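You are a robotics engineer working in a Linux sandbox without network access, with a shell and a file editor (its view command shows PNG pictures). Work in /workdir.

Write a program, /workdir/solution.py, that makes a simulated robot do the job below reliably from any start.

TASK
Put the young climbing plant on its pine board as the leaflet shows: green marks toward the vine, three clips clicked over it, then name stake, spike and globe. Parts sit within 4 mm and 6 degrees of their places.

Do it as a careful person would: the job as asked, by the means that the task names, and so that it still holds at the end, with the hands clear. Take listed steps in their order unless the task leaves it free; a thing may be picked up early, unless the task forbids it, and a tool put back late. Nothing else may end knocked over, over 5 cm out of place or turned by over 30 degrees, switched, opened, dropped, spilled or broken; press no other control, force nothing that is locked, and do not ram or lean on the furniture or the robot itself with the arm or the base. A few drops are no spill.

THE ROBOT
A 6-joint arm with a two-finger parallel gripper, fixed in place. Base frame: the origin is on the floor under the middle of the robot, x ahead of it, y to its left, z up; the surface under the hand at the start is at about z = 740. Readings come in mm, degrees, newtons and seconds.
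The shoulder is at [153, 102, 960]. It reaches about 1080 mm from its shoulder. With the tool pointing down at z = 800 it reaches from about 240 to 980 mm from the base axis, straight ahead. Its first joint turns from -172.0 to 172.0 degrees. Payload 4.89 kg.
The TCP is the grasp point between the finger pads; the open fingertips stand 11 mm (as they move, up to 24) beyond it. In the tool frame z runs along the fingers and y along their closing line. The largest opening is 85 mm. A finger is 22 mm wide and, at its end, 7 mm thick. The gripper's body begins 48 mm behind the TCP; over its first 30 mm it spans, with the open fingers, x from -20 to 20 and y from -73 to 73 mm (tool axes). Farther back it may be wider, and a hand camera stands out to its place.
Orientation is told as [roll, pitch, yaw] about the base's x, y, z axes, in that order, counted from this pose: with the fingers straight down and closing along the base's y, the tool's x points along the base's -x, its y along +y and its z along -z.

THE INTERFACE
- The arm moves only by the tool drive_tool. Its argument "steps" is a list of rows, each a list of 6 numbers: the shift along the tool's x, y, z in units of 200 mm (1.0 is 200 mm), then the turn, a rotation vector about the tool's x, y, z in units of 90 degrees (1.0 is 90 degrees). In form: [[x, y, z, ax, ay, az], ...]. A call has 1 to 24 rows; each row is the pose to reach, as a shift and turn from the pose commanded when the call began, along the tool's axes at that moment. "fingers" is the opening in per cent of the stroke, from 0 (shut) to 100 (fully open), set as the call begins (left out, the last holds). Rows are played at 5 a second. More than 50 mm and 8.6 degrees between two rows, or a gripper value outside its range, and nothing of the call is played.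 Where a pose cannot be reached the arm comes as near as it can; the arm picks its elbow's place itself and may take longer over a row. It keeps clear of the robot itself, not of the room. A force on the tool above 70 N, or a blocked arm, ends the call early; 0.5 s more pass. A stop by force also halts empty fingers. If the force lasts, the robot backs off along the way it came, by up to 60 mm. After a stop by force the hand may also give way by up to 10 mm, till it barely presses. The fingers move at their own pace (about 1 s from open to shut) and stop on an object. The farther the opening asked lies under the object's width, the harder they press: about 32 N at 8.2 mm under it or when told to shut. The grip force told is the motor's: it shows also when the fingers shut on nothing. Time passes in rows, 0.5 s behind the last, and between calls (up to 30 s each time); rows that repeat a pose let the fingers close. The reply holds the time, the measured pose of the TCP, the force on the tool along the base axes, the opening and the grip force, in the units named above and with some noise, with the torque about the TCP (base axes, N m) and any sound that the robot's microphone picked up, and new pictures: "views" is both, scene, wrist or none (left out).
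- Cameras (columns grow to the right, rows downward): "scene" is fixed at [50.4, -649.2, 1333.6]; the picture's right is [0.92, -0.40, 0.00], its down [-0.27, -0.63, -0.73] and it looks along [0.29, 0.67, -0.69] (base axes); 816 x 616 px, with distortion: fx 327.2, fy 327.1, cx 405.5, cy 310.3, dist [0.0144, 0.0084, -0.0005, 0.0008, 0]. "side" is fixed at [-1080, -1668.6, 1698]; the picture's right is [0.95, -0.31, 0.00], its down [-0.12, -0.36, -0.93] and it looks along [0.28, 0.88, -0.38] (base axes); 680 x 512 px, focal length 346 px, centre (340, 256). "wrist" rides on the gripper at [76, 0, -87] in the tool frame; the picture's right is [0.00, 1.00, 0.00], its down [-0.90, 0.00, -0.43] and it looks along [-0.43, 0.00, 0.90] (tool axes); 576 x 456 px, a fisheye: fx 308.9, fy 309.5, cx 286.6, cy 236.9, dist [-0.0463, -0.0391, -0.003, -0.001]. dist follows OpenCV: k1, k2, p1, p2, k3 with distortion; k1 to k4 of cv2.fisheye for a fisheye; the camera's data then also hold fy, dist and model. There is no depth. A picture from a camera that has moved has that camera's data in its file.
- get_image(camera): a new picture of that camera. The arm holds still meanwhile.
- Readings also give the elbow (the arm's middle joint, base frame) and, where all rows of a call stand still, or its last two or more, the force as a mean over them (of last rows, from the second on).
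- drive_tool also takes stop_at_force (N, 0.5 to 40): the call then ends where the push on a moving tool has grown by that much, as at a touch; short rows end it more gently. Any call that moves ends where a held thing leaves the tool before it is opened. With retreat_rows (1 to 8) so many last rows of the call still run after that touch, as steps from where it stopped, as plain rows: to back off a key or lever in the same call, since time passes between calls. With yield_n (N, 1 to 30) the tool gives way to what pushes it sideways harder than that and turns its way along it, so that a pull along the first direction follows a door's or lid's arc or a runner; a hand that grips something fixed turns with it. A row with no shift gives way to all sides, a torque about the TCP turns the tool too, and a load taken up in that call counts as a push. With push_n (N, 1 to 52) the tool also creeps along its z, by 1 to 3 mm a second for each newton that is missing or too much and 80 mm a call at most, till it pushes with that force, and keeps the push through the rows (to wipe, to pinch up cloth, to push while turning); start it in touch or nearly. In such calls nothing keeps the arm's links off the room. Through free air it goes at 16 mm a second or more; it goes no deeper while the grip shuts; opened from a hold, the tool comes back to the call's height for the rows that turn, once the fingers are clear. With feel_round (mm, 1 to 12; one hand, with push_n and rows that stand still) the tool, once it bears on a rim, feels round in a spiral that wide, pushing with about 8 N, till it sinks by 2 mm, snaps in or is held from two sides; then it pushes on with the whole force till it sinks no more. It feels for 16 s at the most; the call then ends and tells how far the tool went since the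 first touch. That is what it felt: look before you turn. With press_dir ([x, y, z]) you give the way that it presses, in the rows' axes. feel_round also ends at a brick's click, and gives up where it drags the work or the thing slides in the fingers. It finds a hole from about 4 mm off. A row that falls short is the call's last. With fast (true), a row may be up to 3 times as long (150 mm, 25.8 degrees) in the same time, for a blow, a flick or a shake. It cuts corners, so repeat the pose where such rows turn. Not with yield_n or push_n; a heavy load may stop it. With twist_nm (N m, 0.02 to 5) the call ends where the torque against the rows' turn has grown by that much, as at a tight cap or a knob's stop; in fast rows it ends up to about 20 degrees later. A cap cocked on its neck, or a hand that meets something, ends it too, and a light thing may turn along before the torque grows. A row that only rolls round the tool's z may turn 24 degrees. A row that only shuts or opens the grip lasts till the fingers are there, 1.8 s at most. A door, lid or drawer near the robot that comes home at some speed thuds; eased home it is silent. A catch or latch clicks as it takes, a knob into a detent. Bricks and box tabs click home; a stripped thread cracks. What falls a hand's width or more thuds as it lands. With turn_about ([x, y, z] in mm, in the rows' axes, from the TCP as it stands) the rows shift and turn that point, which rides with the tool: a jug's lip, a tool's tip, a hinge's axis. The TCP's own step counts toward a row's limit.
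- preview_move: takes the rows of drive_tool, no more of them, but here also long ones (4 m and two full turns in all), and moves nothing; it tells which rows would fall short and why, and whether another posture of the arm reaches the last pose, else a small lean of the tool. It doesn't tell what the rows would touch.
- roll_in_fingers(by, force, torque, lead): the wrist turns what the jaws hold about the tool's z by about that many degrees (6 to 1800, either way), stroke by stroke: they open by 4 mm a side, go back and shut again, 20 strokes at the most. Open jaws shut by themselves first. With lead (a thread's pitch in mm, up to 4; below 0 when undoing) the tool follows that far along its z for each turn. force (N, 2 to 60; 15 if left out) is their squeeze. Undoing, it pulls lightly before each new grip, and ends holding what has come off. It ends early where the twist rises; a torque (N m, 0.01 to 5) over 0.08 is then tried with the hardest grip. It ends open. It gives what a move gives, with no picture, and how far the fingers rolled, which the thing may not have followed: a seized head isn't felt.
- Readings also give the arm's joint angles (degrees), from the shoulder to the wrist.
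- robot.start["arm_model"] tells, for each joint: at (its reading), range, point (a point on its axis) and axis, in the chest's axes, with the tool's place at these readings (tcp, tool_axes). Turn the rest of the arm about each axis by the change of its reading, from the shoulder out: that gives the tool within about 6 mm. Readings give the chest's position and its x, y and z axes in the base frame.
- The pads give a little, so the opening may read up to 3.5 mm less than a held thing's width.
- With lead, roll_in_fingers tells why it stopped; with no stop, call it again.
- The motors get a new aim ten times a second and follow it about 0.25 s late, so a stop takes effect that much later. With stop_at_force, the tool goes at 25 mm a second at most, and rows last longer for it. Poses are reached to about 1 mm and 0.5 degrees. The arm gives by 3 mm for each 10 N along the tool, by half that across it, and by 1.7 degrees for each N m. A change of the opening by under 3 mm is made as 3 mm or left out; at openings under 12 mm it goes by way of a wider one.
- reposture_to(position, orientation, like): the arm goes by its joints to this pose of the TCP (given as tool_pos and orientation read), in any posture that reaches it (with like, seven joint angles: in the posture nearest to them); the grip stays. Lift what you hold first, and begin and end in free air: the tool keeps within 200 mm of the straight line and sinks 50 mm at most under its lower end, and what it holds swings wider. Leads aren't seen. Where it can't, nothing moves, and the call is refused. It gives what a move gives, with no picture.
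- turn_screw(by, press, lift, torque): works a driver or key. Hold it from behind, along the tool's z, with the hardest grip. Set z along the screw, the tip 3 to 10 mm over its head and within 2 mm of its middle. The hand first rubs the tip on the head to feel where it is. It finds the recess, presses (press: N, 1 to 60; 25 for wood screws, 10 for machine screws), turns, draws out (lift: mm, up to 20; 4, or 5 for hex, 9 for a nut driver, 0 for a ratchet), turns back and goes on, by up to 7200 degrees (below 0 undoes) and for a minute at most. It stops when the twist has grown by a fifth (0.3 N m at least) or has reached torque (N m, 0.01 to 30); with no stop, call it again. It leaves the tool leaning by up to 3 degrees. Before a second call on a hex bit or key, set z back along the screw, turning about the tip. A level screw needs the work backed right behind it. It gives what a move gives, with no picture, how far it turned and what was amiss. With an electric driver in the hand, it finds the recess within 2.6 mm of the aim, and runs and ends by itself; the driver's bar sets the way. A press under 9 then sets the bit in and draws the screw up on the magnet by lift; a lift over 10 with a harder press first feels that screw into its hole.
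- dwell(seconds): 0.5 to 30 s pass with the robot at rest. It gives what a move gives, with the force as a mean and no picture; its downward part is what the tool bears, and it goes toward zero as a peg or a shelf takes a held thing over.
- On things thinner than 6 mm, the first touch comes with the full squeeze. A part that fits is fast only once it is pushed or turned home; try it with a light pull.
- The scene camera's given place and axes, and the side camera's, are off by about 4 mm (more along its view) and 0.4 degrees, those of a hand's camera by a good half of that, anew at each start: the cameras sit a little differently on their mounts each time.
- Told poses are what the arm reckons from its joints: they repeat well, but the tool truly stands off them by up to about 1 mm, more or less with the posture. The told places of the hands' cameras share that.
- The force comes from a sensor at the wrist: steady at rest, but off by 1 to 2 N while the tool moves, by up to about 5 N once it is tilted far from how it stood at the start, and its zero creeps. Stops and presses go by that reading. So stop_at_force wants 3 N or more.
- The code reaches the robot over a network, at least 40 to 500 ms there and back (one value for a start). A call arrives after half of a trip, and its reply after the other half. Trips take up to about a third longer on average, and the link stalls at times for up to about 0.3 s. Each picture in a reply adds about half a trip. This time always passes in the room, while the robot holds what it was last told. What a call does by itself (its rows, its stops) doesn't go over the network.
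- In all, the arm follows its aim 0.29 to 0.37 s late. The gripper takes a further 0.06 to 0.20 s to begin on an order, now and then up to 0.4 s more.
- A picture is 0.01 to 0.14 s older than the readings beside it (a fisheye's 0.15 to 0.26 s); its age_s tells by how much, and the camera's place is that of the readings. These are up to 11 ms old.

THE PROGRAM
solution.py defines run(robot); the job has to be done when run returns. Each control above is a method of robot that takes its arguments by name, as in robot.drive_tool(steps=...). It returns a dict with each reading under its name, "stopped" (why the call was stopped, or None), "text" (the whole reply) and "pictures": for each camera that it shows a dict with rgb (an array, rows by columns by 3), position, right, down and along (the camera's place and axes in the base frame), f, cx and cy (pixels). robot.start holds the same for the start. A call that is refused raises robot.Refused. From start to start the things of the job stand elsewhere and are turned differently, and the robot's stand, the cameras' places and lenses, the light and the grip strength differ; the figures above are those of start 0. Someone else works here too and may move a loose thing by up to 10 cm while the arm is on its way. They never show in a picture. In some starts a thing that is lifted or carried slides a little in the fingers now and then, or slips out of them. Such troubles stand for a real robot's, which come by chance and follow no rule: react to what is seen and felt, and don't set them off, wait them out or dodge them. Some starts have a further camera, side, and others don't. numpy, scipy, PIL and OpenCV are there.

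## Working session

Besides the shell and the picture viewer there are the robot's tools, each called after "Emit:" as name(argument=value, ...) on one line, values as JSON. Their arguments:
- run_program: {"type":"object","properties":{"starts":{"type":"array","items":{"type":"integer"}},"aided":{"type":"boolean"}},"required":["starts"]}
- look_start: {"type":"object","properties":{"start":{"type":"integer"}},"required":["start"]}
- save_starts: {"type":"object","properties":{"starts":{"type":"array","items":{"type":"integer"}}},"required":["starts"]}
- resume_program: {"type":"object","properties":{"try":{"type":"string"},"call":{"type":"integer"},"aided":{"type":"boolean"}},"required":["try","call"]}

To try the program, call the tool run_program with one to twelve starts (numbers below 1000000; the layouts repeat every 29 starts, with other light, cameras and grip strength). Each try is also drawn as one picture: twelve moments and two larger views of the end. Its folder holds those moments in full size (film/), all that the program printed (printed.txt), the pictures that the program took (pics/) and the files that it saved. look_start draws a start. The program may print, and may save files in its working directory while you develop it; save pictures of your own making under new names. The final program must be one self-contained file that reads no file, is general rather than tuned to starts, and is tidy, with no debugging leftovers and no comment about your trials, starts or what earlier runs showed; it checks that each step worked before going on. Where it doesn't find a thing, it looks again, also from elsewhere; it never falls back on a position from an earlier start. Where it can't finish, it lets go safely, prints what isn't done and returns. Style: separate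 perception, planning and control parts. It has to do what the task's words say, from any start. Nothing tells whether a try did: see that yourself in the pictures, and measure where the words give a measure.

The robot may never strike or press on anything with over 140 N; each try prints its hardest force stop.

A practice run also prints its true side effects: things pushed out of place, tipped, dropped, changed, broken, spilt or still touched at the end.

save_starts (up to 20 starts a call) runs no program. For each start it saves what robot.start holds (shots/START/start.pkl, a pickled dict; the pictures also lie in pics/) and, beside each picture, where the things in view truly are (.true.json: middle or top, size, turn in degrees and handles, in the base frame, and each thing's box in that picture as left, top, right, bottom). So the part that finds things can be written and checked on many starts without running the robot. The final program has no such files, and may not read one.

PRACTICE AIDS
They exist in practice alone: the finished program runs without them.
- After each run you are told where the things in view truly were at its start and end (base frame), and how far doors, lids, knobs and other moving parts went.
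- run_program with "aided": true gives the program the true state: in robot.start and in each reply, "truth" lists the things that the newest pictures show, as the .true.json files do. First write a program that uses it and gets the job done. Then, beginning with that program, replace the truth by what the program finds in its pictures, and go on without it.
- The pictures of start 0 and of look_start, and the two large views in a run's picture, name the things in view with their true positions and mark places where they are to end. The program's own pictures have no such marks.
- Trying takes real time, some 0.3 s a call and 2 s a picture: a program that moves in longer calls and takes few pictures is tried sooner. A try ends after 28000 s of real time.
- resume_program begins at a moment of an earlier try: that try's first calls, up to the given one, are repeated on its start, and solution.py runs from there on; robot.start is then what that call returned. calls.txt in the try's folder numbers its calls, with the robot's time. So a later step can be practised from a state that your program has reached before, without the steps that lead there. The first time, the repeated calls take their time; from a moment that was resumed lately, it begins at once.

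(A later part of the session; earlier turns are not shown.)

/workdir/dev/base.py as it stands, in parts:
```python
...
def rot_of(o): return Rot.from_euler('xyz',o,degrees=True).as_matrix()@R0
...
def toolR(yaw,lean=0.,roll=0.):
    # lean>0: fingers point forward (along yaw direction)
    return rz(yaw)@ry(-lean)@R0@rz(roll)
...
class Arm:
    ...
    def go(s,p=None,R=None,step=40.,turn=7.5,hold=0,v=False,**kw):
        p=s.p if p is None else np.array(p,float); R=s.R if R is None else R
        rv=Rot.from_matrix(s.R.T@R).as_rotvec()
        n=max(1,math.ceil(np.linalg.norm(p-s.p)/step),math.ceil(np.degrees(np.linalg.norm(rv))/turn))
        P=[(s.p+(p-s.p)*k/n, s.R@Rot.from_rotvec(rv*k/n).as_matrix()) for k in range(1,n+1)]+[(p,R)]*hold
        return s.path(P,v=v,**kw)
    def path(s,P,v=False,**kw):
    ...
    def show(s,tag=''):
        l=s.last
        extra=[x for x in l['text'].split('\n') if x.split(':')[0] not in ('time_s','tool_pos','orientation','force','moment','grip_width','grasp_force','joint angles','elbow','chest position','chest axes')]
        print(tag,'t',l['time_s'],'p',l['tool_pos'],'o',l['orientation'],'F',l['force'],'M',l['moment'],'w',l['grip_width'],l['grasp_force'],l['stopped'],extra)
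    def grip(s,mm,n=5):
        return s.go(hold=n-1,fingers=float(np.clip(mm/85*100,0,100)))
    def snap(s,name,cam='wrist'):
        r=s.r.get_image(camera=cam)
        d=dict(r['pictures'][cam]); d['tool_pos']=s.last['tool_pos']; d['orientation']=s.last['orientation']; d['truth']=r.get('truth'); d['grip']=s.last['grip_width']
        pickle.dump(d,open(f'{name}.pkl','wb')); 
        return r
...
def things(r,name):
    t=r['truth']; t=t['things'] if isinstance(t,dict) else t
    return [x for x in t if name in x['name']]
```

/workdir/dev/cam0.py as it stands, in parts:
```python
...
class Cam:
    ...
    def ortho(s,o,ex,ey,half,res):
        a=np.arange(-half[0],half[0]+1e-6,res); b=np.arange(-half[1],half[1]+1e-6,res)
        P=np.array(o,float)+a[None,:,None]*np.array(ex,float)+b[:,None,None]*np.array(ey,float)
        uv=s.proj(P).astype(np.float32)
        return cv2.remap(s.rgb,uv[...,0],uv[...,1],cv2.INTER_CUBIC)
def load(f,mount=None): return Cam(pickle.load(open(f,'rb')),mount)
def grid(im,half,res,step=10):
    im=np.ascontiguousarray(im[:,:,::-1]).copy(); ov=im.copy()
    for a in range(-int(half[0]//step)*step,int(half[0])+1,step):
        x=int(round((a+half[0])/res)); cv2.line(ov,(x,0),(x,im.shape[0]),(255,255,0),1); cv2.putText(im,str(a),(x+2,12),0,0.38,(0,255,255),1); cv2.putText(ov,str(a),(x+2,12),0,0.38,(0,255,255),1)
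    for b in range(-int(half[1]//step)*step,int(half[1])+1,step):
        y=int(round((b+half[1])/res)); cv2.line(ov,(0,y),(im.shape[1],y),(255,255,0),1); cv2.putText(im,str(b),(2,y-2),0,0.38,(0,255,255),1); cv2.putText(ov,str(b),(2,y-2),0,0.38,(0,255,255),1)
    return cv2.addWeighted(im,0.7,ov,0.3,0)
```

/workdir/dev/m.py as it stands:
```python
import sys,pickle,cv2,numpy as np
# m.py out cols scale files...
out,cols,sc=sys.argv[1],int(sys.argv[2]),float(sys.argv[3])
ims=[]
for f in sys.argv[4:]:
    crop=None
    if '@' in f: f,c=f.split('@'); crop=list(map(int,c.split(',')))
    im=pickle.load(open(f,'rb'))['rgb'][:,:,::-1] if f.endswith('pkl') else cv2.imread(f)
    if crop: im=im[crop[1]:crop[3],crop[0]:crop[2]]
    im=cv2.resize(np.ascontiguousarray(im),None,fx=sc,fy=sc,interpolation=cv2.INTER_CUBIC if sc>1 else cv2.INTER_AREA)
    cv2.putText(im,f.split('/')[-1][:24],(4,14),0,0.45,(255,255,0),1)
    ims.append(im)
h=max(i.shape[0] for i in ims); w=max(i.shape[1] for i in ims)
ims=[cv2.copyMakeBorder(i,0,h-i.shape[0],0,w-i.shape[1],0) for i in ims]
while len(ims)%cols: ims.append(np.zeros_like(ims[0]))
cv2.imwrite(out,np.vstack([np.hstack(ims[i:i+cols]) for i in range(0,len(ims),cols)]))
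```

View /workdir/v/a.png

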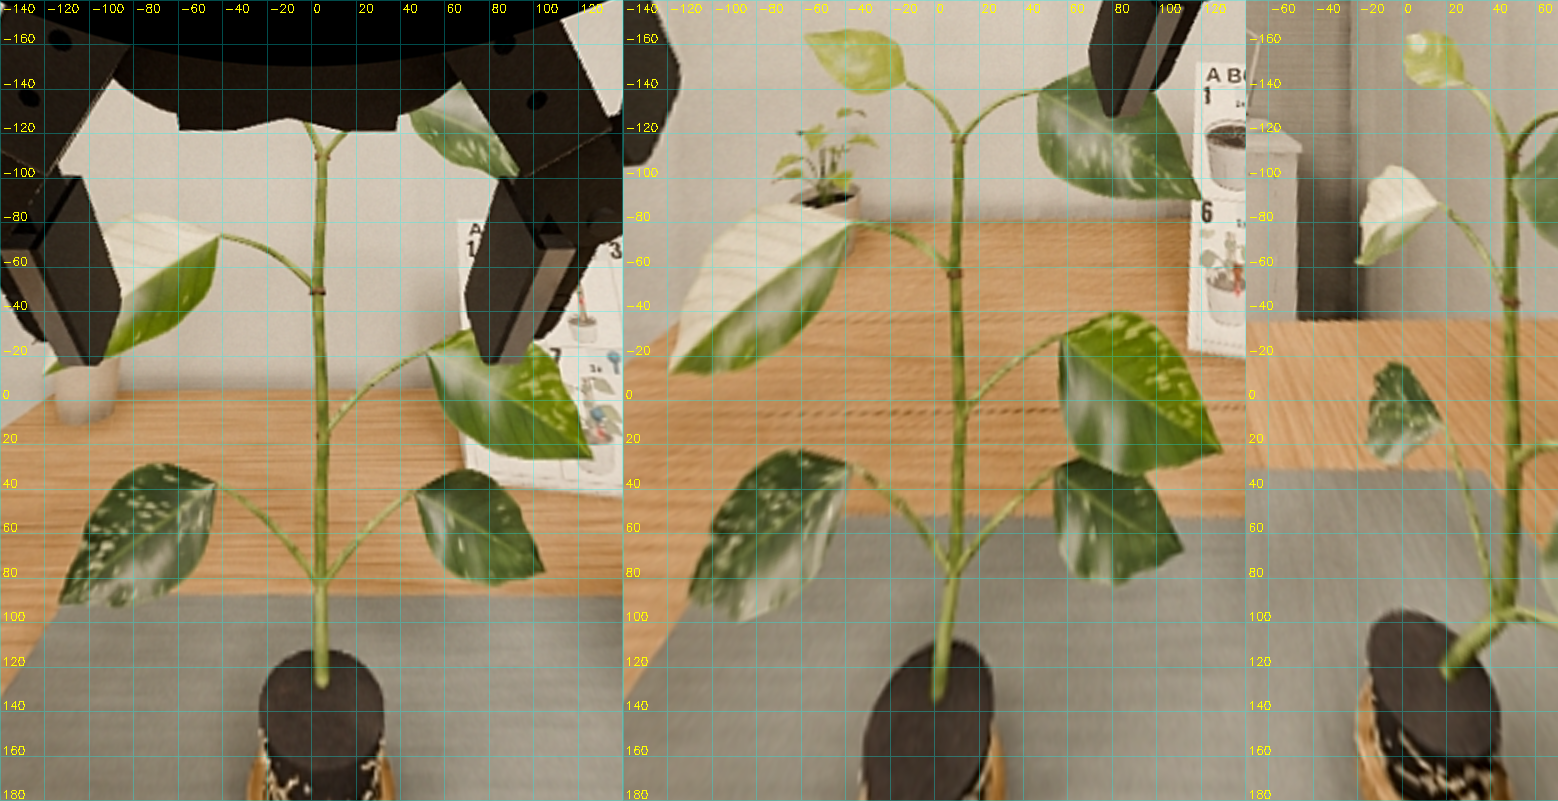

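View /workdir/v/b.png

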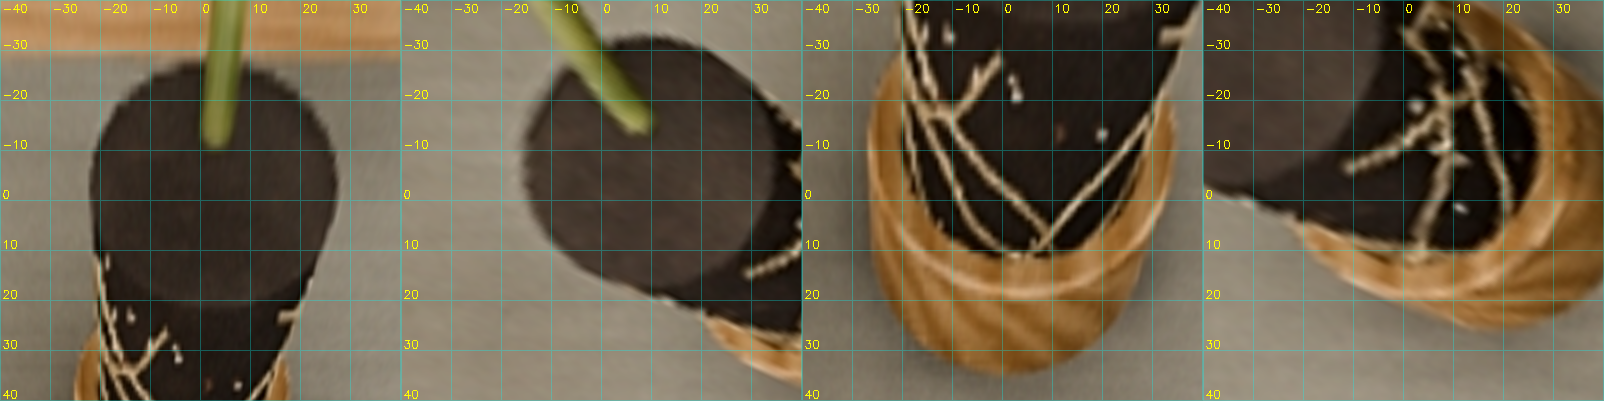

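```bash
cd /workdir
cat > dev/e3.py <<'E'
def tr(a,name):
    r=a.r.get_image(camera='scene'); print('   truth',[(t['name'][:12],t['centre'],t['yaw'],t['tilt']) for t in things(r,name)]); return r
def run(robot):
    a=Arm(robot)
    a.grip(0)
    # leaf test
    a.go([500,55,1000],toolR(0,35)); a.go([540,55,895],toolR(0,35)); a.show()
    a.go([590,55,875],step=3,stop_at_force=3,v=True); a.snap('leaf'); tr(a,'climb')
    a.go([520,55,910]); a.go([480,-100,1000],toolR(0,0))
    # pot rim
    c=np.array([581.,-280,0]); 
    def rim(ang,z): return c+75*np.array([math.cos(math.radians(ang)),math.sin(math.radians(ang)),0])+[0,0,z],toolR(ang-270,0)
    p,R=rim(200,950); a.go(p,R,fingers=28/85*100); p,R=rim(200,885); a.go(p,R,step=20,hold=1); a.show(); a.snap('rim0')
    a.grip(0,6); a.show()
    for k in range(4):
        a.path([rim(200+k*20+i*4,885) for i in range(1,6)],v=True)
    tr(a,'nursery'); a.snap('rim1')
    a.go(a.p+[0,0,3],v=True);a.go(a.p+[0,0,3],v=True); tr(a,'nursery'); a.go(a.p-[0,0,6],v=True)
    a.grip(28); a.go(a.p+[0,0,80]); tr(a,'nursery')
    a.go([450,-400,950],toolR(-30,0)); a.grip(85); a.snap('hand1','scene'); a.go([350,-500,1100],toolR(-60,0)); a.snap('hand2','scene'); a.go([350,-500,1150],toolR(30,0)); a.snap('hand3','scene');a.grip(10,6); a.snap('hand4','scene')
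E
cat dev/base.py dev/e3.py > solution.py
```

```text
(no output)
```

Emit:
run_program(starts=[0], aided=true)

```text
start 0: the program ran to its end; ended at 51 s after 34 calls; force stops 0; side effects: none; picture: runs/005_start0/film.png
truly, at the start (base frame, mm): filled nursery pot middle [581.0, -280.0, 811.0], turned -91.0 degrees; notched pine board middle [431.0, -66.0, 767.0], turned -1.0 degrees; young climbing plant middle [580.0, -30.0, 918.0], turned -91.0 degrees; white name stake middle [435.0, -627.0, 797.0], turned -91.0 degrees; clay watering spike middle [668.0, -480.0, 788.0], turned 149.0 degrees; blue watering globe middle [529.0, -553.0, 797.0], turned -31.0 degrees; green vine clip middle [478.0, -397.0, 756.0], turned -158.0 degrees; green vine clip middle [482.0, -483.0, 756.0], turned -44.0 degrees; green vine clip middle [366.0, -449.0, 754.0], turned -92.0 degrees; staking kit board middle [536.0, -279.0, 761.0], turned -91.0 degrees; staking leaflet middle [905.0, -414.0, 873.0], turned -104.0 degrees
truly, at the end (base frame, mm): filled nursery pot middle [584.0, -282.0, 811.0], turned -14.0 degrees; notched pine board middle [431.0, -66.0, 767.0], turned -1.0 degrees; young climbing plant middle [740.0, -23.0, 778.0], turned -90.0 degrees; white name stake middle [435.0, -627.0, 797.0], turned -91.0 degrees; clay watering spike middle [668.0, -480.0, 788.0], turned 149.0 degrees; blue watering globe middle [529.0, -553.0, 797.0], turned -31.0 degrees; green vine clip middle [478.0, -397.0, 756.0], turned -158.0 degrees; green vine clip middle [482.0, -483.0, 756.0], turned -44.0 degrees; green vine clip middle [366.0, -449.0, 754.0], turned -92.0 degrees
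 t 6.8 p [540.2, 55.0, 894.9] o [0.1, -35.1, -0.2] F [-0.4, -3.2, -0.5] M [0.44, -0.08, 0.32] w 0.0 24.9 None ["joints allow a turn about the tool's z of: [180.0, -160.0]"]
 t 11.2 p [589.9, 54.7, 874.8] o [0.1, -35.1, -0.2] F [-0.3, -3.2, -1.1] M [0.43, -0.07, 0.32] w 0.0 25.1 None ["joints allow a turn about the tool's z of: [180.0, -160.0]"]
   truth [('young climbi', [740.0, -23.0, 778.0], -90.0, 92)]
 t 19.3 p [510.6, -306.3, 885.4] o [0.2, -0.1, -69.7] F [0.2, -0.1, 0.5] M [0.01, 0.02, 0.03] w 28.1 0.2 None ["joints allow a turn about the tool's z of: [150.0, -190.0]"]
 t 22.2 p [510.4, -305.7, 885.5] o [0.6, -0.1, -69.9] F [1.3, 0.4, 0.3] M [0.12, -0.39, 0.11] w 4.8 30.4 None ['mean force: [0.71, 0.25, 0.34]', "joints allow a turn about the tool's z of: [150.0, -190.0]"]
 t 24.0 p [523.3, -328.7, 885.5] o [0.6, -0.1, -50.2] F [0.5, -1.0, 1.7] M [0.26, -0.2, -0.23] w 5.3 30.4 None ["joints allow a turn about the tool's z of: [170.0, -170.0]"]
 t 25.8 p [543.5, -345.5, 885.6] o [0.8, 0.0, -30.3] F [-0.7, -1.8, 2.8] M [0.34, -0.18, -0.17] w 5.3 30.2 None ["joints allow a turn about the tool's z of: [190.0, -150.0]"]
 t 27.6 p [567.5, -354.3, 885.6] o [0.7, 0.0, -10.5] F [-0.5, -0.5, 4.1] M [0.42, -0.04, -0.21] w 5.3 30.4 None ["joints allow a turn about the tool's z of: [210.0, -130.0]"]
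 t 29.4 p [594.2, -354.6, 885.7] o [0.7, 0.1, 9.7] F [0.2, -0.9, 3.1] M [0.33, -0.01, -0.21] w 5.3 30.3 None ["joints allow a turn about the tool's z of: [230.0, -120.0]"]
   truth [('filled nurse', [587.0, -281.0, 811.0], -17.0, 0)]
 t 31.0 p [594.5, -354.1, 886.4] o [0.7, 0.0, 9.7] F [1.3, 1.2, -2.7] M [0.37, -0.04, -0.18] w 5.3 29.9 None ["joints allow a turn about the tool's z of: [230.0, -120.0]"]
 t 32.0 p [594.6, -353.8, 889.9] o [0.7, 0.0, 9.7] F [1.0, 1.2, -2.9] M [0.4, -0.11, -0.2] w 4.8 29.5 None ["joints allow a turn about the tool's z of: [230.0, -120.0]"]
   truth [('filled nurse', [586.0, -282.0, 813.0], -15.0, 2)]
 t 33.3 p [594.6, -355.0, 885.7] o [0.6, 0.3, 9.8] F [1.8, -2.1, 1.5] M [0.33, 0.15, -0.12] w 4.8 30.0 None ["joints allow a turn about the tool's z of: [230.0, -120.0]"]
   truth [('filled nurse', [584.0, -282.0, 811.0], -14.0, 0)]
```

```bash
cd /workdir; cat $(ls -d runs/* | tail -1)/printed.txt | cut -c1-220
```

```text
 t 6.8 p [540.2, 55.0, 894.9] o [0.1, -35.1, -0.2] F [-0.4, -3.2, -0.5] M [0.44, -0.08, 0.32] w 0.0 24.9 None ["joints allow a turn about the tool's z of: [180.0, -160.0]"]
 t 11.2 p [589.9, 54.7, 874.8] o [0.1, -35.1, -0.2] F [-0.3, -3.2, -1.1] M [0.43, -0.07, 0.32] w 0.0 25.1 None ["joints allow a turn about the tool's z of: [180.0, -160.0]"]
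   truth [('young climbi', [740.0, -23.0, 778.0], -90.0, 92)]
 t 19.3 p [510.6, -306.3, 885.4] o [0.2, -0.1, -69.7] F [0.2, -0.1, 0.5] M [0.01, 0.02, 0.03] w 28.1 0.2 None ["joints allow a turn about the tool's z of: [150.0, -190.0]"]
 t 22.2 p [510.4, -305.7, 885.5] o [0.6, -0.1, -69.9] F [1.3, 0.4, 0.3] M [0.12, -0.39, 0.11] w 4.8 30.4 None ['mean force: [0.71, 0.25, 0.34]', "joints allow a turn about the tool's z of: [150.0, -190.0]"]
 t 24.0 p [523.3, -328.7, 885.5] o [0.6, -0.1, -50.2] F [0.5, -1.0, 1.7] M [0.26, -0.2, -0.23] w 5.3 30.4 None ["joints allow a turn about the tool's z of: [170.0, -170.0]"]
 t 25.8 p [543.5, -345.5, 885.6] o [0.8, 0.0, -30.3] F [-0.7, -1.8, 2.8] M [0.34, -0.18, -0.17] w 5.3 30.2 None ["joints allow a turn about the tool's z of: [190.0, -150.0]"]
 t 27.6 p [567.5, -354.3, 885.6] o [0.7, 0.0, -10.5] F [-0.5, -0.5, 4.1] M [0.42, -0.04, -0.21] w 5.3 30.4 None ["joints allow a turn about the tool's z of: [210.0, -130.0]"]
 t 29.4 p [594.2, -354.6, 885.7] o [0.7, 0.1, 9.7] F [0.2, -0.9, 3.1] M [0.33, -0.01, -0.21] w 5.3 30.3 None ["joints allow a turn about the tool's z of: [230.0, -120.0]"]
   truth [('filled nurse', [587.0, -281.0, 811.0], -17.0, 0)]
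 t 31.0 p [594.5, -354.1, 886.4] o [0.7, 0.0, 9.7] F [1.3, 1.2, -2.7] M [0.37, -0.04, -0.18] w 5.3 29.9 None ["joints allow a turn about the tool's z of: [230.0, -120.0]"]
 t 32.0 p [594.6, -353.8, 889.9] o [0.7, 0.0, 9.7] F [1.0, 1.2, -2.9] M [0.4, -0.11, -0.2] w 4.8 29.5 None ["joints allow a turn about the tool's z of: [230.0, -120.0]"]
   truth [('filled nurse', [586.0, -282.0, 813.0], -15.0, 2)]
 t 33.3 p [594.6, -355.0, 885.7] o [0.6, 0.3, 9.8] F [1.8, -2.1, 1.5] M [0.33, 0.15, -0.12] w 4.8 30.0 None ["joints allow a turn about the tool's z of: [230.0, -120.0]"]
   truth [('filled nurse', [584.0, -282.0, 811.0], -14.0, 0)]
```

```bash
cd /workdir; R=runs/005_start0; ls $R/film; python3 dev/m.py v/a.png 3 1.3 $R/film/01*@250,0,650,380 $R/film/02*@250,0,650,380 $R/film/03*@250,0,650,380; python3 dev/m.py v/b.png 3 1 $R/hand2.pkl@266,0,816,500 $R/hand3.pkl@266,0,816,500 $R/hand4.pkl@266,0,816,500
```

```text
00_0s.png
01_5s.png
02_12s.png
03_18s.png
04_24s.png
05_29s.png
06_32s.png
07_37s.png
08_42s.png
09_44s.png
10_51s.png
11_51s.png[ WARN:0@0.020] global loadsave.cpp:275 findDecoder imread_('runs/005_start0/film/01*'): can't open/read file: check file path/integrity
Traceback (most recent call last):
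  File "/workdir/dev/m.py", line 9, in <module>
    if crop: im=im[crop[1]:crop[3],crop[0]:crop[2]]
                ~~^^^^^^^^^^^^^^^^^^^^^^^^^^^^^^^^^
TypeError: 'NoneType' object is not subscriptable
```

View /workdir/v/a.png

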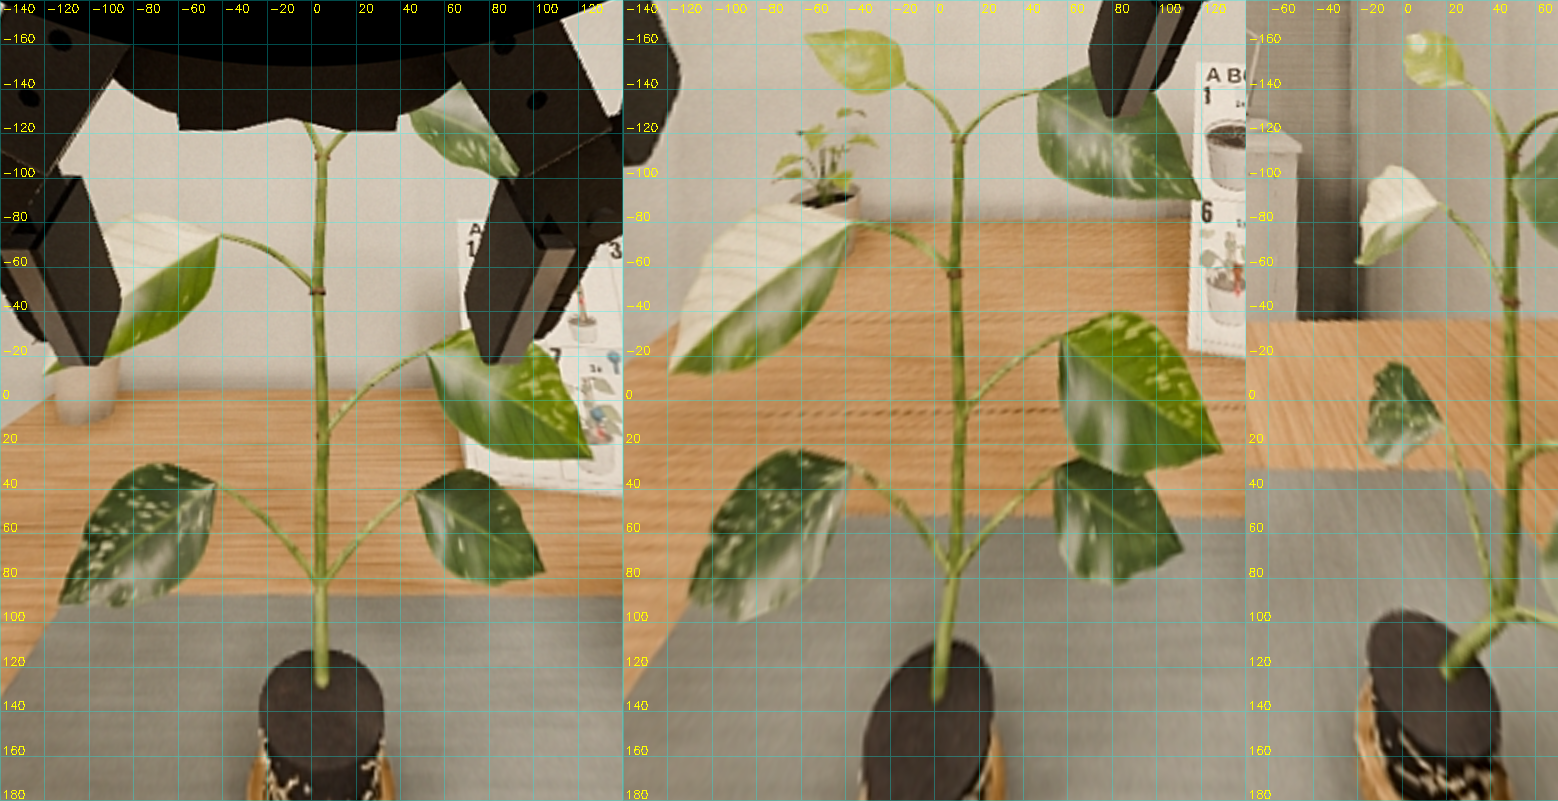

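View /workdir/v/b.png

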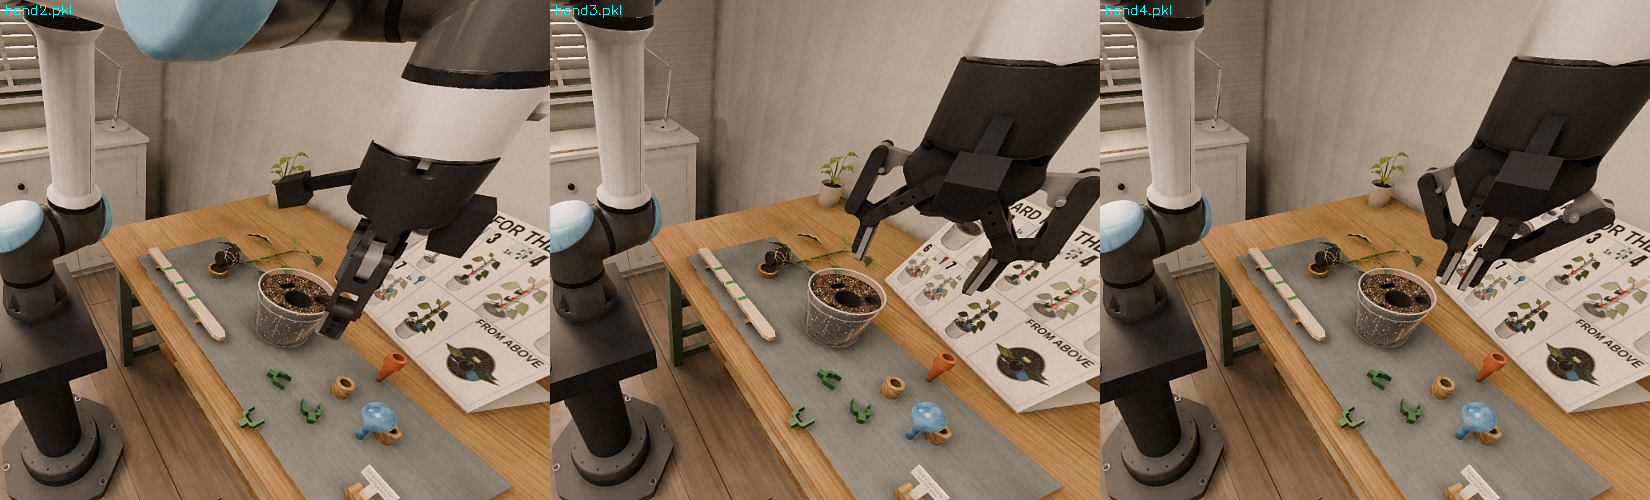

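```bash
cd /workdir; R=runs/005_start0; python3 dev/m.py v/a.png 3 1.2 $R/film/01_5s.png@250,0,650,380 $R/film/02_12s.png@250,0,650,380 $R/leaf.pkl@88,40,488,420
cat > dev/meas3.py <<'E'
import sys; sys.path.insert(0,'dev')
from cam0 import *
from base import *
im=[]
for n,ax in (('hand2',0),('hand3',1),('hand4',1)):
    c=load(f'runs/005_start0/{n}.pkl'); R=rot_of(c.d['orientation']); p=np.array(c.d['tool_pos'])
    print((c.p-p)@R)
    im.append(grid(c.ortho(p-R[:,2]*80,R[:,ax],R[:,2],(110,130),0.4),(110,130),0.4,20))
cv2.imwrite('v/b.png',np.hstack(im))
E
python3 dev/meas3.py
```

```text
[  20.6231446  -333.58893431 -232.75448183]
[ 333.86040076   19.25350487 -183.90333156]
[ 334.80379616   19.72020187 -182.14947629]
```

View /workdir/v/a.png

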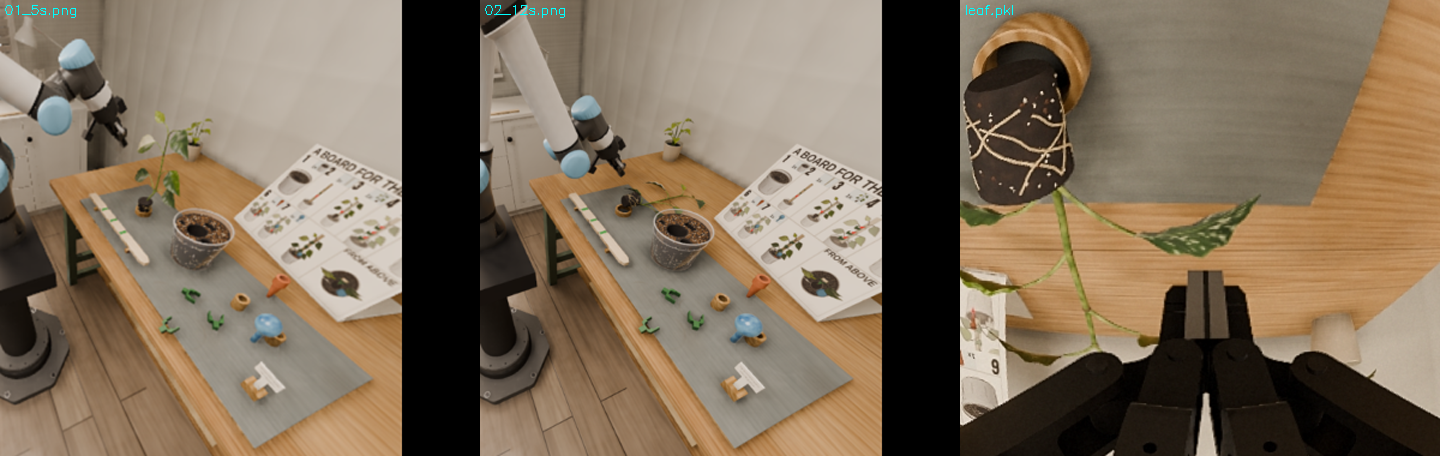

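View /workdir/v/b.png

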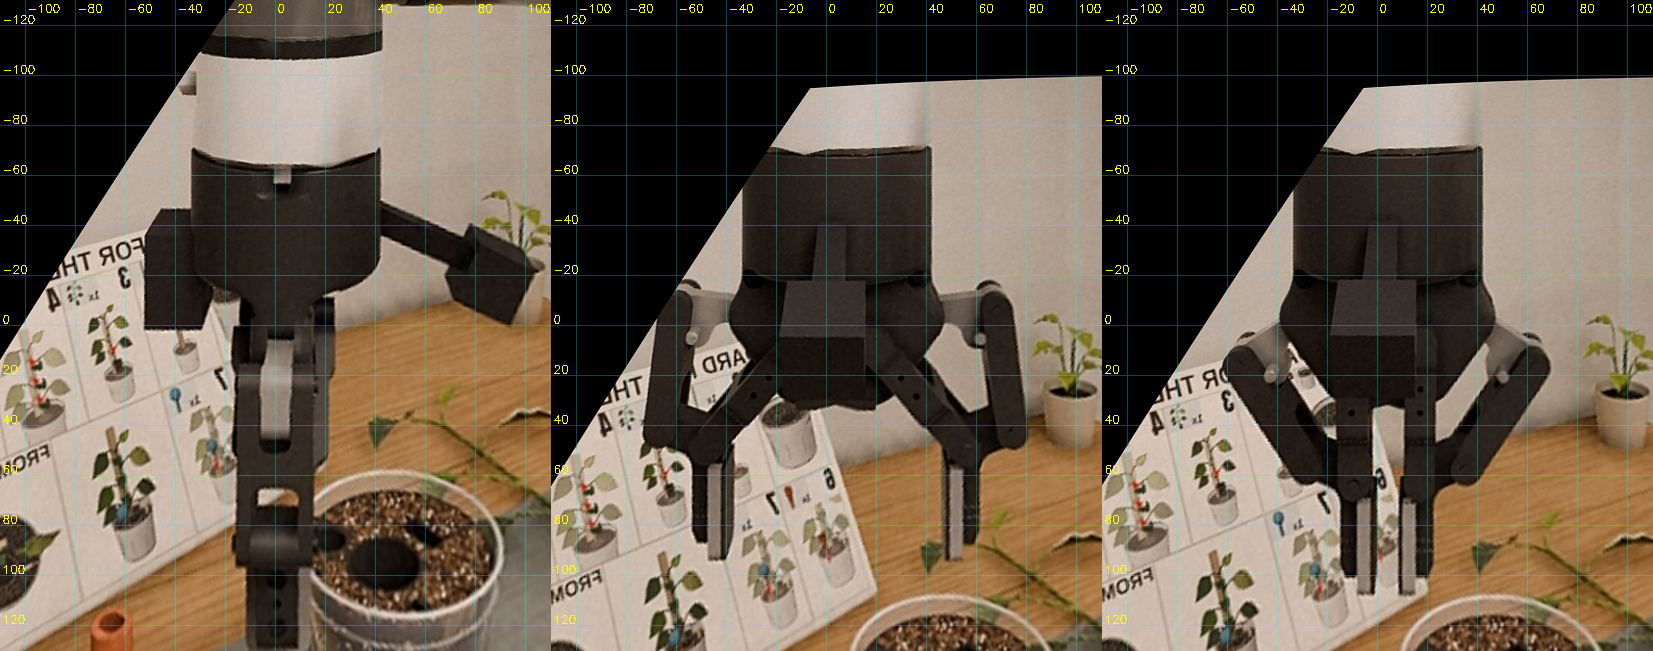

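```bash
cd /workdir
cat >> dev/base.py <<'E'
def hd(a): return np.array([math.cos(math.radians(a)),math.sin(math.radians(a)),0.])
Z=np.array([0,0,1.])
def tr(a,*names,cam='scene'):
    r=a.r.get_image(camera=cam); print('   truth',[(t['name'][:12],t['centre'],t['yaw'],t['tilt']) for n in names for t in things(r,n)]); return r
E
cat > dev/e4.py <<'E'
def run(robot):
    a=Arm(robot)
    pot=np.array([581.,-280,0]); ph=-1; f=hd(ph); l=hd(ph+90)
    # board
    ax=hd(89); g=np.array([431,-66,767.])-20*ax
    R=toolR(89,-45); p=g-14*R[:,2]
    a.go([440,-200,1100],toolR(45,-20)); a.go(p-R[:,2]*60+[0,0,80],R,fingers=60); a.go(p-R[:,2]*50); a.go(p,step=15,hold=1); a.show(); a.snap('b0')
    a.grip(0,6); a.show(); a.snap('b1')
    a.go(p+[0,0,60],step=15,hold=2); a.show(); a.go([440,-130,1080]); a.snap('b2'); tr(a,'pine')
    R2=toolR(ph,45); t=pot+30*f+Z*(857.5+180)-14*R2[:,2]
    a.go([480,-230,1130],toolR(60,0));  a.go(t+Z*60,R2,hold=2); a.show(); a.go(t+Z*8,hold=2); a.show(); a.snap('b3'); tr(a,'pine')
    for k in range(8):
        a.go(a.p-Z*14,step=4,stop_at_force=8,v=True)
        if a.last['stopped']: break
    tr(a,'pine','nursery'); a.snap('b4')
    a.go(a.p-Z*14,step=2,stop_at_force=20,v=True);  tr(a,'pine','nursery')
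    a.go(a.p+Z*6,step=2,v=True);a.go(a.p+Z*4,step=2,v=True);a.go(a.p+Z*4,step=2,v=True); tr(a,'pine','nursery')
    a.go(a.p-Z*20,step=2,stop_at_force=10,v=True); a.go(a.p+Z*3)
    a.grip(55); a.go(a.p-f*70+Z*20); tr(a,'pine','nursery'); a.snap('b5')
E
cat dev/base.py dev/e4.py > solution.py
```

```text
(no output)
```

Emit:
run_program(starts=[0], aided=true)

```text
start 0: the program ran to its end; ended at 49 s after 37 calls; force stops 0; side effects: none; picture: runs/006_start0/film.png
truly, at the start (base frame, mm): filled nursery pot middle [581.0, -280.0, 811.0], turned -91.0 degrees; notched pine board middle [431.0, -66.0, 767.0], turned -1.0 degrees; young climbing plant middle [580.0, -30.0, 918.0], turned -91.0 degrees; white name stake middle [435.0, -627.0, 797.0], turned -91.0 degrees; clay watering spike middle [668.0, -480.0, 788.0], turned 149.0 degrees; blue watering globe middle [529.0, -553.0, 797.0], turned -31.0 degrees; green vine clip middle [478.0, -397.0, 756.0], turned -158.0 degrees; green vine clip middle [482.0, -483.0, 756.0], turned -44.0 degrees; green vine clip middle [366.0, -449.0, 754.0], turned -92.0 degrees; staking kit board middle [536.0, -279.0, 761.0], turned -91.0 degrees; staking leaflet middle [905.0, -414.0, 873.0], turned -104.0 degrees
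truly, at the end (base frame, mm): filled nursery pot middle [581.0, -280.0, 811.0], turned -91.0 degrees; notched pine board middle [611.0, -280.0, 979.0], turned -91.0 degrees; young climbing plant middle [580.0, -30.0, 918.0], turned -91.0 degrees; white name stake middle [435.0, -627.0, 797.0], turned -91.0 degrees; clay watering spike middle [668.0, -480.0, 788.0], turned 149.0 degrees; blue watering globe middle [529.0, -553.0, 797.0], turned -31.0 degrees; green vine clip middle [478.0, -397.0, 756.0], turned -158.0 degrees; green vine clip middle [482.0, -483.0, 756.0], turned -44.0 degrees; green vine clip middle [366.0, -449.0, 754.0], turned -92.0 degrees; staking kit board middle [536.0, -279.0, 761.0], turned -91.0 degrees; staking leaflet middle [905.0, -414.0, 873.0], turned -104.0 degrees
truly, parts that move: mailer left front ear turns from 90 (shut) to 0 (open) degrees: -0 at the start, -0 to -0 on the way, -0 at the end; mailer front wall turns from 90 (shut) to 0 (open) degrees: 0 at the start, 0 to 0 on the way, 0 at the end
-0.16, 0.46] w 29.9 31.6 None ["joints allow a turn about the tool's z of: [210.0, -130.0]"]
 t 34.4 p [601.0, -280.8, 969.6] o [-0.1, -45.0, -1.0] F [-0.3, -3.3, -1.3] M [0.36, -0.25, 0.4] w 29.9 31.6 stopped in row 3: the force on the tool changed by as much as was asked; the commanded pose now lies on the row's line, as far along as the tool got ["joints allow a turn about the tool's z of: [210.0, -130.0]", "stopped in row 3: the force on the tool changed by as much as was asked; the commanded pose now lies on the row's line, as far along as the tool got"]
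   truth [('notched pine', [611.0, -281.0, 979.0], -91.0, 90), ('filled nurse', [581.0, -280.0, 811.0], -91.0, 0)]
 t 36.8 p [600.4, -280.9, 969.3] o [0.0, -45.3, -0.9] F [0.2, -4.0, -1.2] M [0.41, -0.3, 0.45] w 29.9 31.5 stopped in row 6: the force on the tool changed by as much as was asked; the commanded pose now lies on the row's line, as far along as the tool got ["joints allow a turn about the tool's z of: [210.0, -130.0]", "stopped in row 6: the force on the tool changed by as much as was asked; the commanded pose now lies on the row's line, as far along as the tool got"]
   truth [('notched pine', [610.0, -281.0, 979.0], -91.0, 90), ('filled nurse', [581.0, -280.0, 811.0], -91.0, 0)]
 t 38.5 p [600.6, -280.9, 975.6] o [0.1, -45.2, -1.0] F [-0.6, -3.7, -3.2] M [0.4, -0.31, 0.41] w 29.9 32.1 None ["joints allow a turn about the tool's z of: [210.0, -130.0]"]
 t 39.6 p [600.7, -281.0, 978.7] o [0.1, -45.1, -1.0] F [-0.3, -3.6, -2.8] M [0.44, -0.2, 0.44] w 29.9 32.0 None ["joints allow a turn about the tool's z of: [210.0, -130.0]"]
 t 40.8 p [600.6, -281.0, 982.5] o [0.1, -45.1, -1.0] F [-0.5, -3.9, -3.0] M [0.43, -0.23, 0.46] w 29.9 31.8 None ["joints allow a turn about the tool's z of: [210.0, -130.0]"]
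   truth [('notched pine', [611.0, -281.0, 992.0], -91.0, 90), ('filled nurse', [581.0, -280.0, 811.0], -91.0, 0)]
 t 43.9 p [600.5, -281.0, 969.5] o [0.1, -45.3, -1.0] F [-0.1, -3.4, -0.8] M [0.36, -0.22, 0.4] w 29.9 32.2 stopped in row 10: the force on the tool changed by as much as was asked; the commanded pose now lies on the row's line, as far along as the tool got ["joints allow a turn about the tool's z of: [210.0, -130.0]", "stopped in row 10: the force on the tool changed by as much as was asked; the commanded pose now lies on the row's line, as far along as the tool got"]
   truth [('notched pine', [611.0, -280.0, 979.0], -91.0, 90), ('filled nurse', [581.0, -280.0, 811.0], -91.0, 0)]
```

```bash
cd /workdir; R=$(ls -d runs/* | tail -1); sed -e "s/\"joints allow[^\"]*\"//" $R/printed.txt | cut -c1-250 | head -14; tail -3 $R/calls.txt | cut -c1-200; python3 dev/m.py v/a.png 3 0.9 $R/b[0-5].pkl
```

```text
 t 7.6 p [430.7, -76.1, 776.8] o [0.2, 45.1, 89.0] F [-1.0, 2.6, 0.0] M [-0.34, -0.21, 0.04] w 51.3 0.1 None []
 t 10.5 p [430.6, -75.9, 776.9] o [0.2, 45.1, 89.0] F [-1.2, 2.8, -0.1] M [-0.37, -0.23, 0.06] w 29.9 31.9 None ['mean force: [-1.14, 2.72, 0.07]', ]
 t 12.8 p [430.6, -76.1, 837.3] o [0.2, 45.1, 89.0] F [-0.7, 2.5, -1.7] M [-0.4, -0.17, -0.03] w 29.9 32.1 None ['mean force: [-1.01, 2.35, -1.52]', ]
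   truth [('notched pine', [440.0, -121.0, 1071.0], -1.0, 0)]
 t 21.2 p [600.6, -280.9, 1107.4] o [0.0, -44.9, -1.1] F [-0.6, -3.4, -2.6] M [0.4, -0.22, 0.4] w 29.9 31.8 None ['mean force: [-0.06, -3.63, -2.07]', ]
 t 22.8 p [600.7, -280.9, 1055.3] o [0.0, -44.9, -1.0] F [-0.5, -3.2, -2.3] M [0.38, -0.15, 0.38] w 29.9 31.7 None ['mean force: [-0.19, -3.44, -2.28]', ]
   truth [('notched pine', [611.0, -281.0, 1065.0], -91.0, 90)]
 t 25.0 p [600.9, -280.8, 1041.4] o [0.0, -44.9, -1.0] F [-0.3, -3.9, -2.3] M [0.46, -0.13, 0.46] w 29.9 31.9 None []
 t 26.6 p [601.3, -280.6, 1027.7] o [0.0, -44.9, -1.0] F [-0.2, -3.5, -2.2] M [0.39, -0.14, 0.43] w 29.9 31.9 None []
 t 28.2 p [601.0, -280.7, 1013.3] o [-0.1, -44.9, -1.0] F [-0.4, -3.8, -2.6] M [0.42, -0.19, 0.42] w 29.9 31.6 None []
 t 29.8 p [600.6, -280.7, 999.1] o [-0.1, -44.9, -1.0] F [-0.2, -3.7, -2.3] M [0.4, -0.14, 0.44] w 29.9 31.6 None []
 t 31.4 p [600.7, -280.6, 985.4] o [-0.1, -44.9, -1.0] F [0.2, -3.7, -2.1] M [0.38, -0.09, 0.43] w 29.9 31.7 None []
 t 33.0 p [600.8, -280.8, 971.6] o [0.0, -44.9, -1.0] F [-0.1, -3.8, -2.7] M [0.41, -0.16, 0.46] w 29.9 31.6 None []
 t 34.4 p [601.0, -280.8, 969.6] o [-0.1, -45.0, -1.0] F [-0.3, -3.3, -1.3] M [0.36, -0.25, 0.4] w 29.9 31.6 stopped in row 3: the force on the tool changed by as much as was asked; the commanded pose now lies on the row's line, as far along as the t
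35 48.3 s drive_tool
36 48.5 s get_image
37 49.0 s get_image
```

View /workdir/v/a.png

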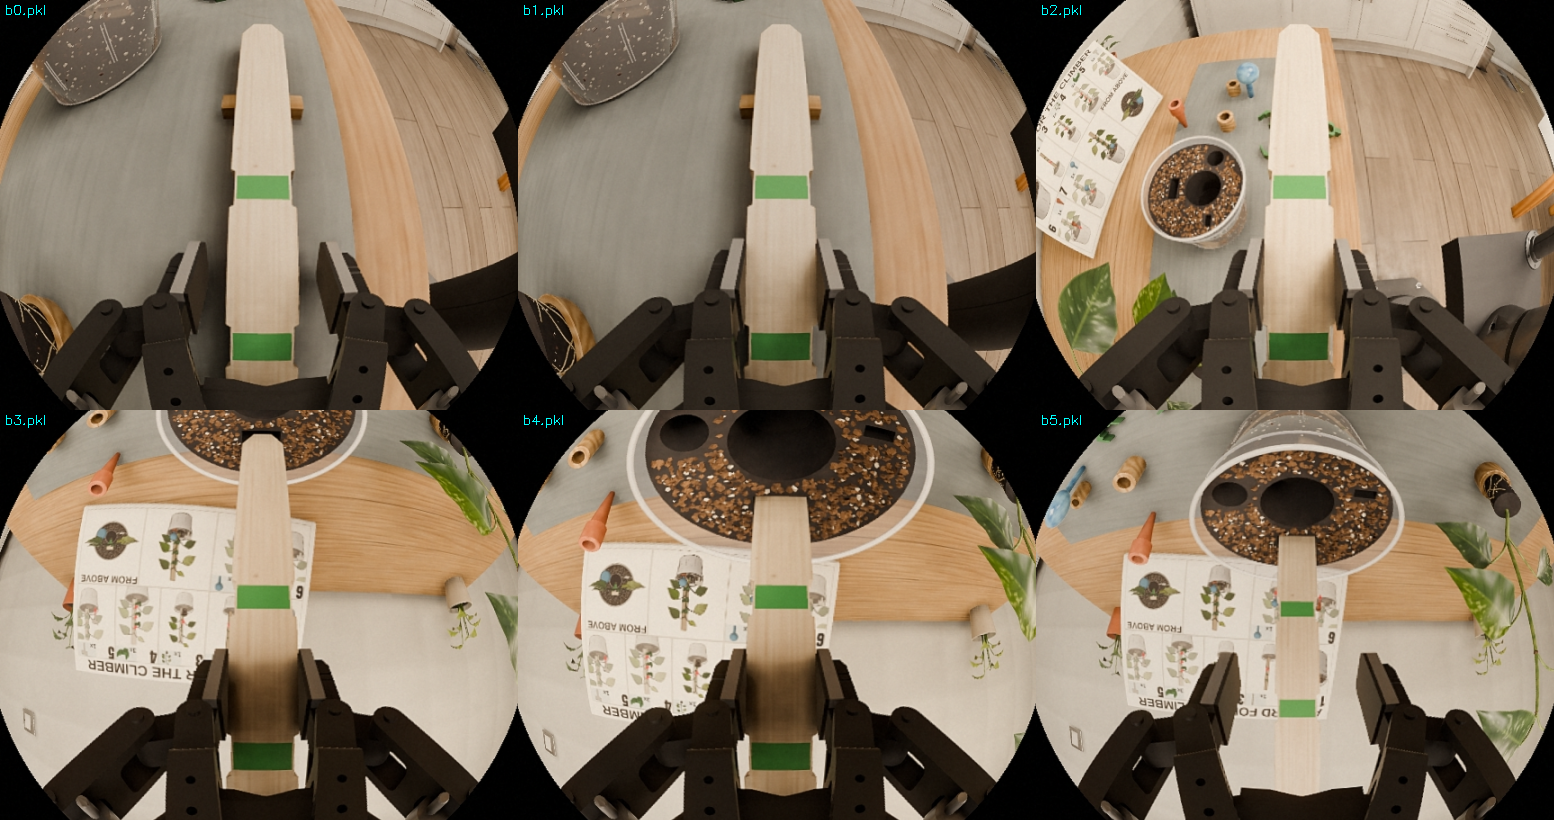

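```bash
cd /workdir; python3 - <<'E'
s=open('dev/base.py').read()
s=s.replace("""'chest position','chest axes')]""","""'chest position','chest axes',"joints allow a turn about the tool's z of") and not x.startswith('stopped')]""").replace("l['stopped'],extra)","(l['stopped'] or '')[:50],extra)")
open('dev/base.py','w').write(s)
E
cat > dev/e5.py <<'E'
def run(robot):
    a=Arm(robot)
    pot=np.array([581.,-280,0]); ph=-1; f=hd(ph); l=hd(ph+90)
    R=toolR(ph,45); d=R[:,2]
    plug=np.array([571,-30,749.]); g=plug+22*f+64.5*Z; p=g-19*d
    a.go([470,-270,960],R); a.go([500,-30,920],R,fingers=24/85*100); a.go(p-40*d,hold=1); a.snap('p0'); a.go(p,step=10,hold=1); a.show(); a.snap('p1')
    a.grip(0,6); a.show(); a.snap('p2'); tr(a,'climb')
    a.go(p+Z*30,step=8,hold=2); a.show(); tr(a,'climb')
    t=pot-16*f+22*f+Z*(857.5+64.5)-19*d
    a.go([p[0]-25,p[1],t[2]+25],step=25); a.go(t+Z*25-f*40,step=25); a.go(t+Z*6,step=15,hold=1); a.snap('p3'); tr(a,'climb')
    a.go(a.p-Z*66,step=4,stop_at_force=5,v=True); tr(a,'climb','nursery'); a.snap('p4')
    a.grip(20); a.go(a.p-d*50); tr(a,'climb','nursery','pine'); a.snap('p5')
    # clip
    a.go([480,-400,950],toolR(46,45))
    R=toolR(46,45); d=R[:,2]; s=hd(46); c=np.array([482,-483,749.]); T=c-13*s+9.5*Z; p=T-23.5*d
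    a.go(p+Z*150,R,fingers=26/85*100); a.go(p+Z*25); a.go(p,step=8,hold=1); a.snap('c0'); a.grip(0,6); a.show(); a.snap('c1')
    a.go(p+Z*170); R=toolR(ph,45); d=R[:,2]
    t=pot+17.7*f+Z*917-13*f+9.5*Z-23.5*d
    a.go(t-f*50,R); a.go(t-f*22,hold=1); a.snap('c2'); tr(a,'clip')
    for k in range(10):
        a.go(a.p+f*3,step=1.5,hold=2,v=True)
        if k in(4,6,7,9): a.snap(f'c3{k}'); tr(a,'clip','pine','nursery')
    a.go(t,hold=1); a.grip(26); a.go(a.p-f*40); a.snap('c4'); tr(a,'clip','pine','nursery')
E
cat dev/base.py dev/e5.py > solution.py
```

```text
(no output)
```

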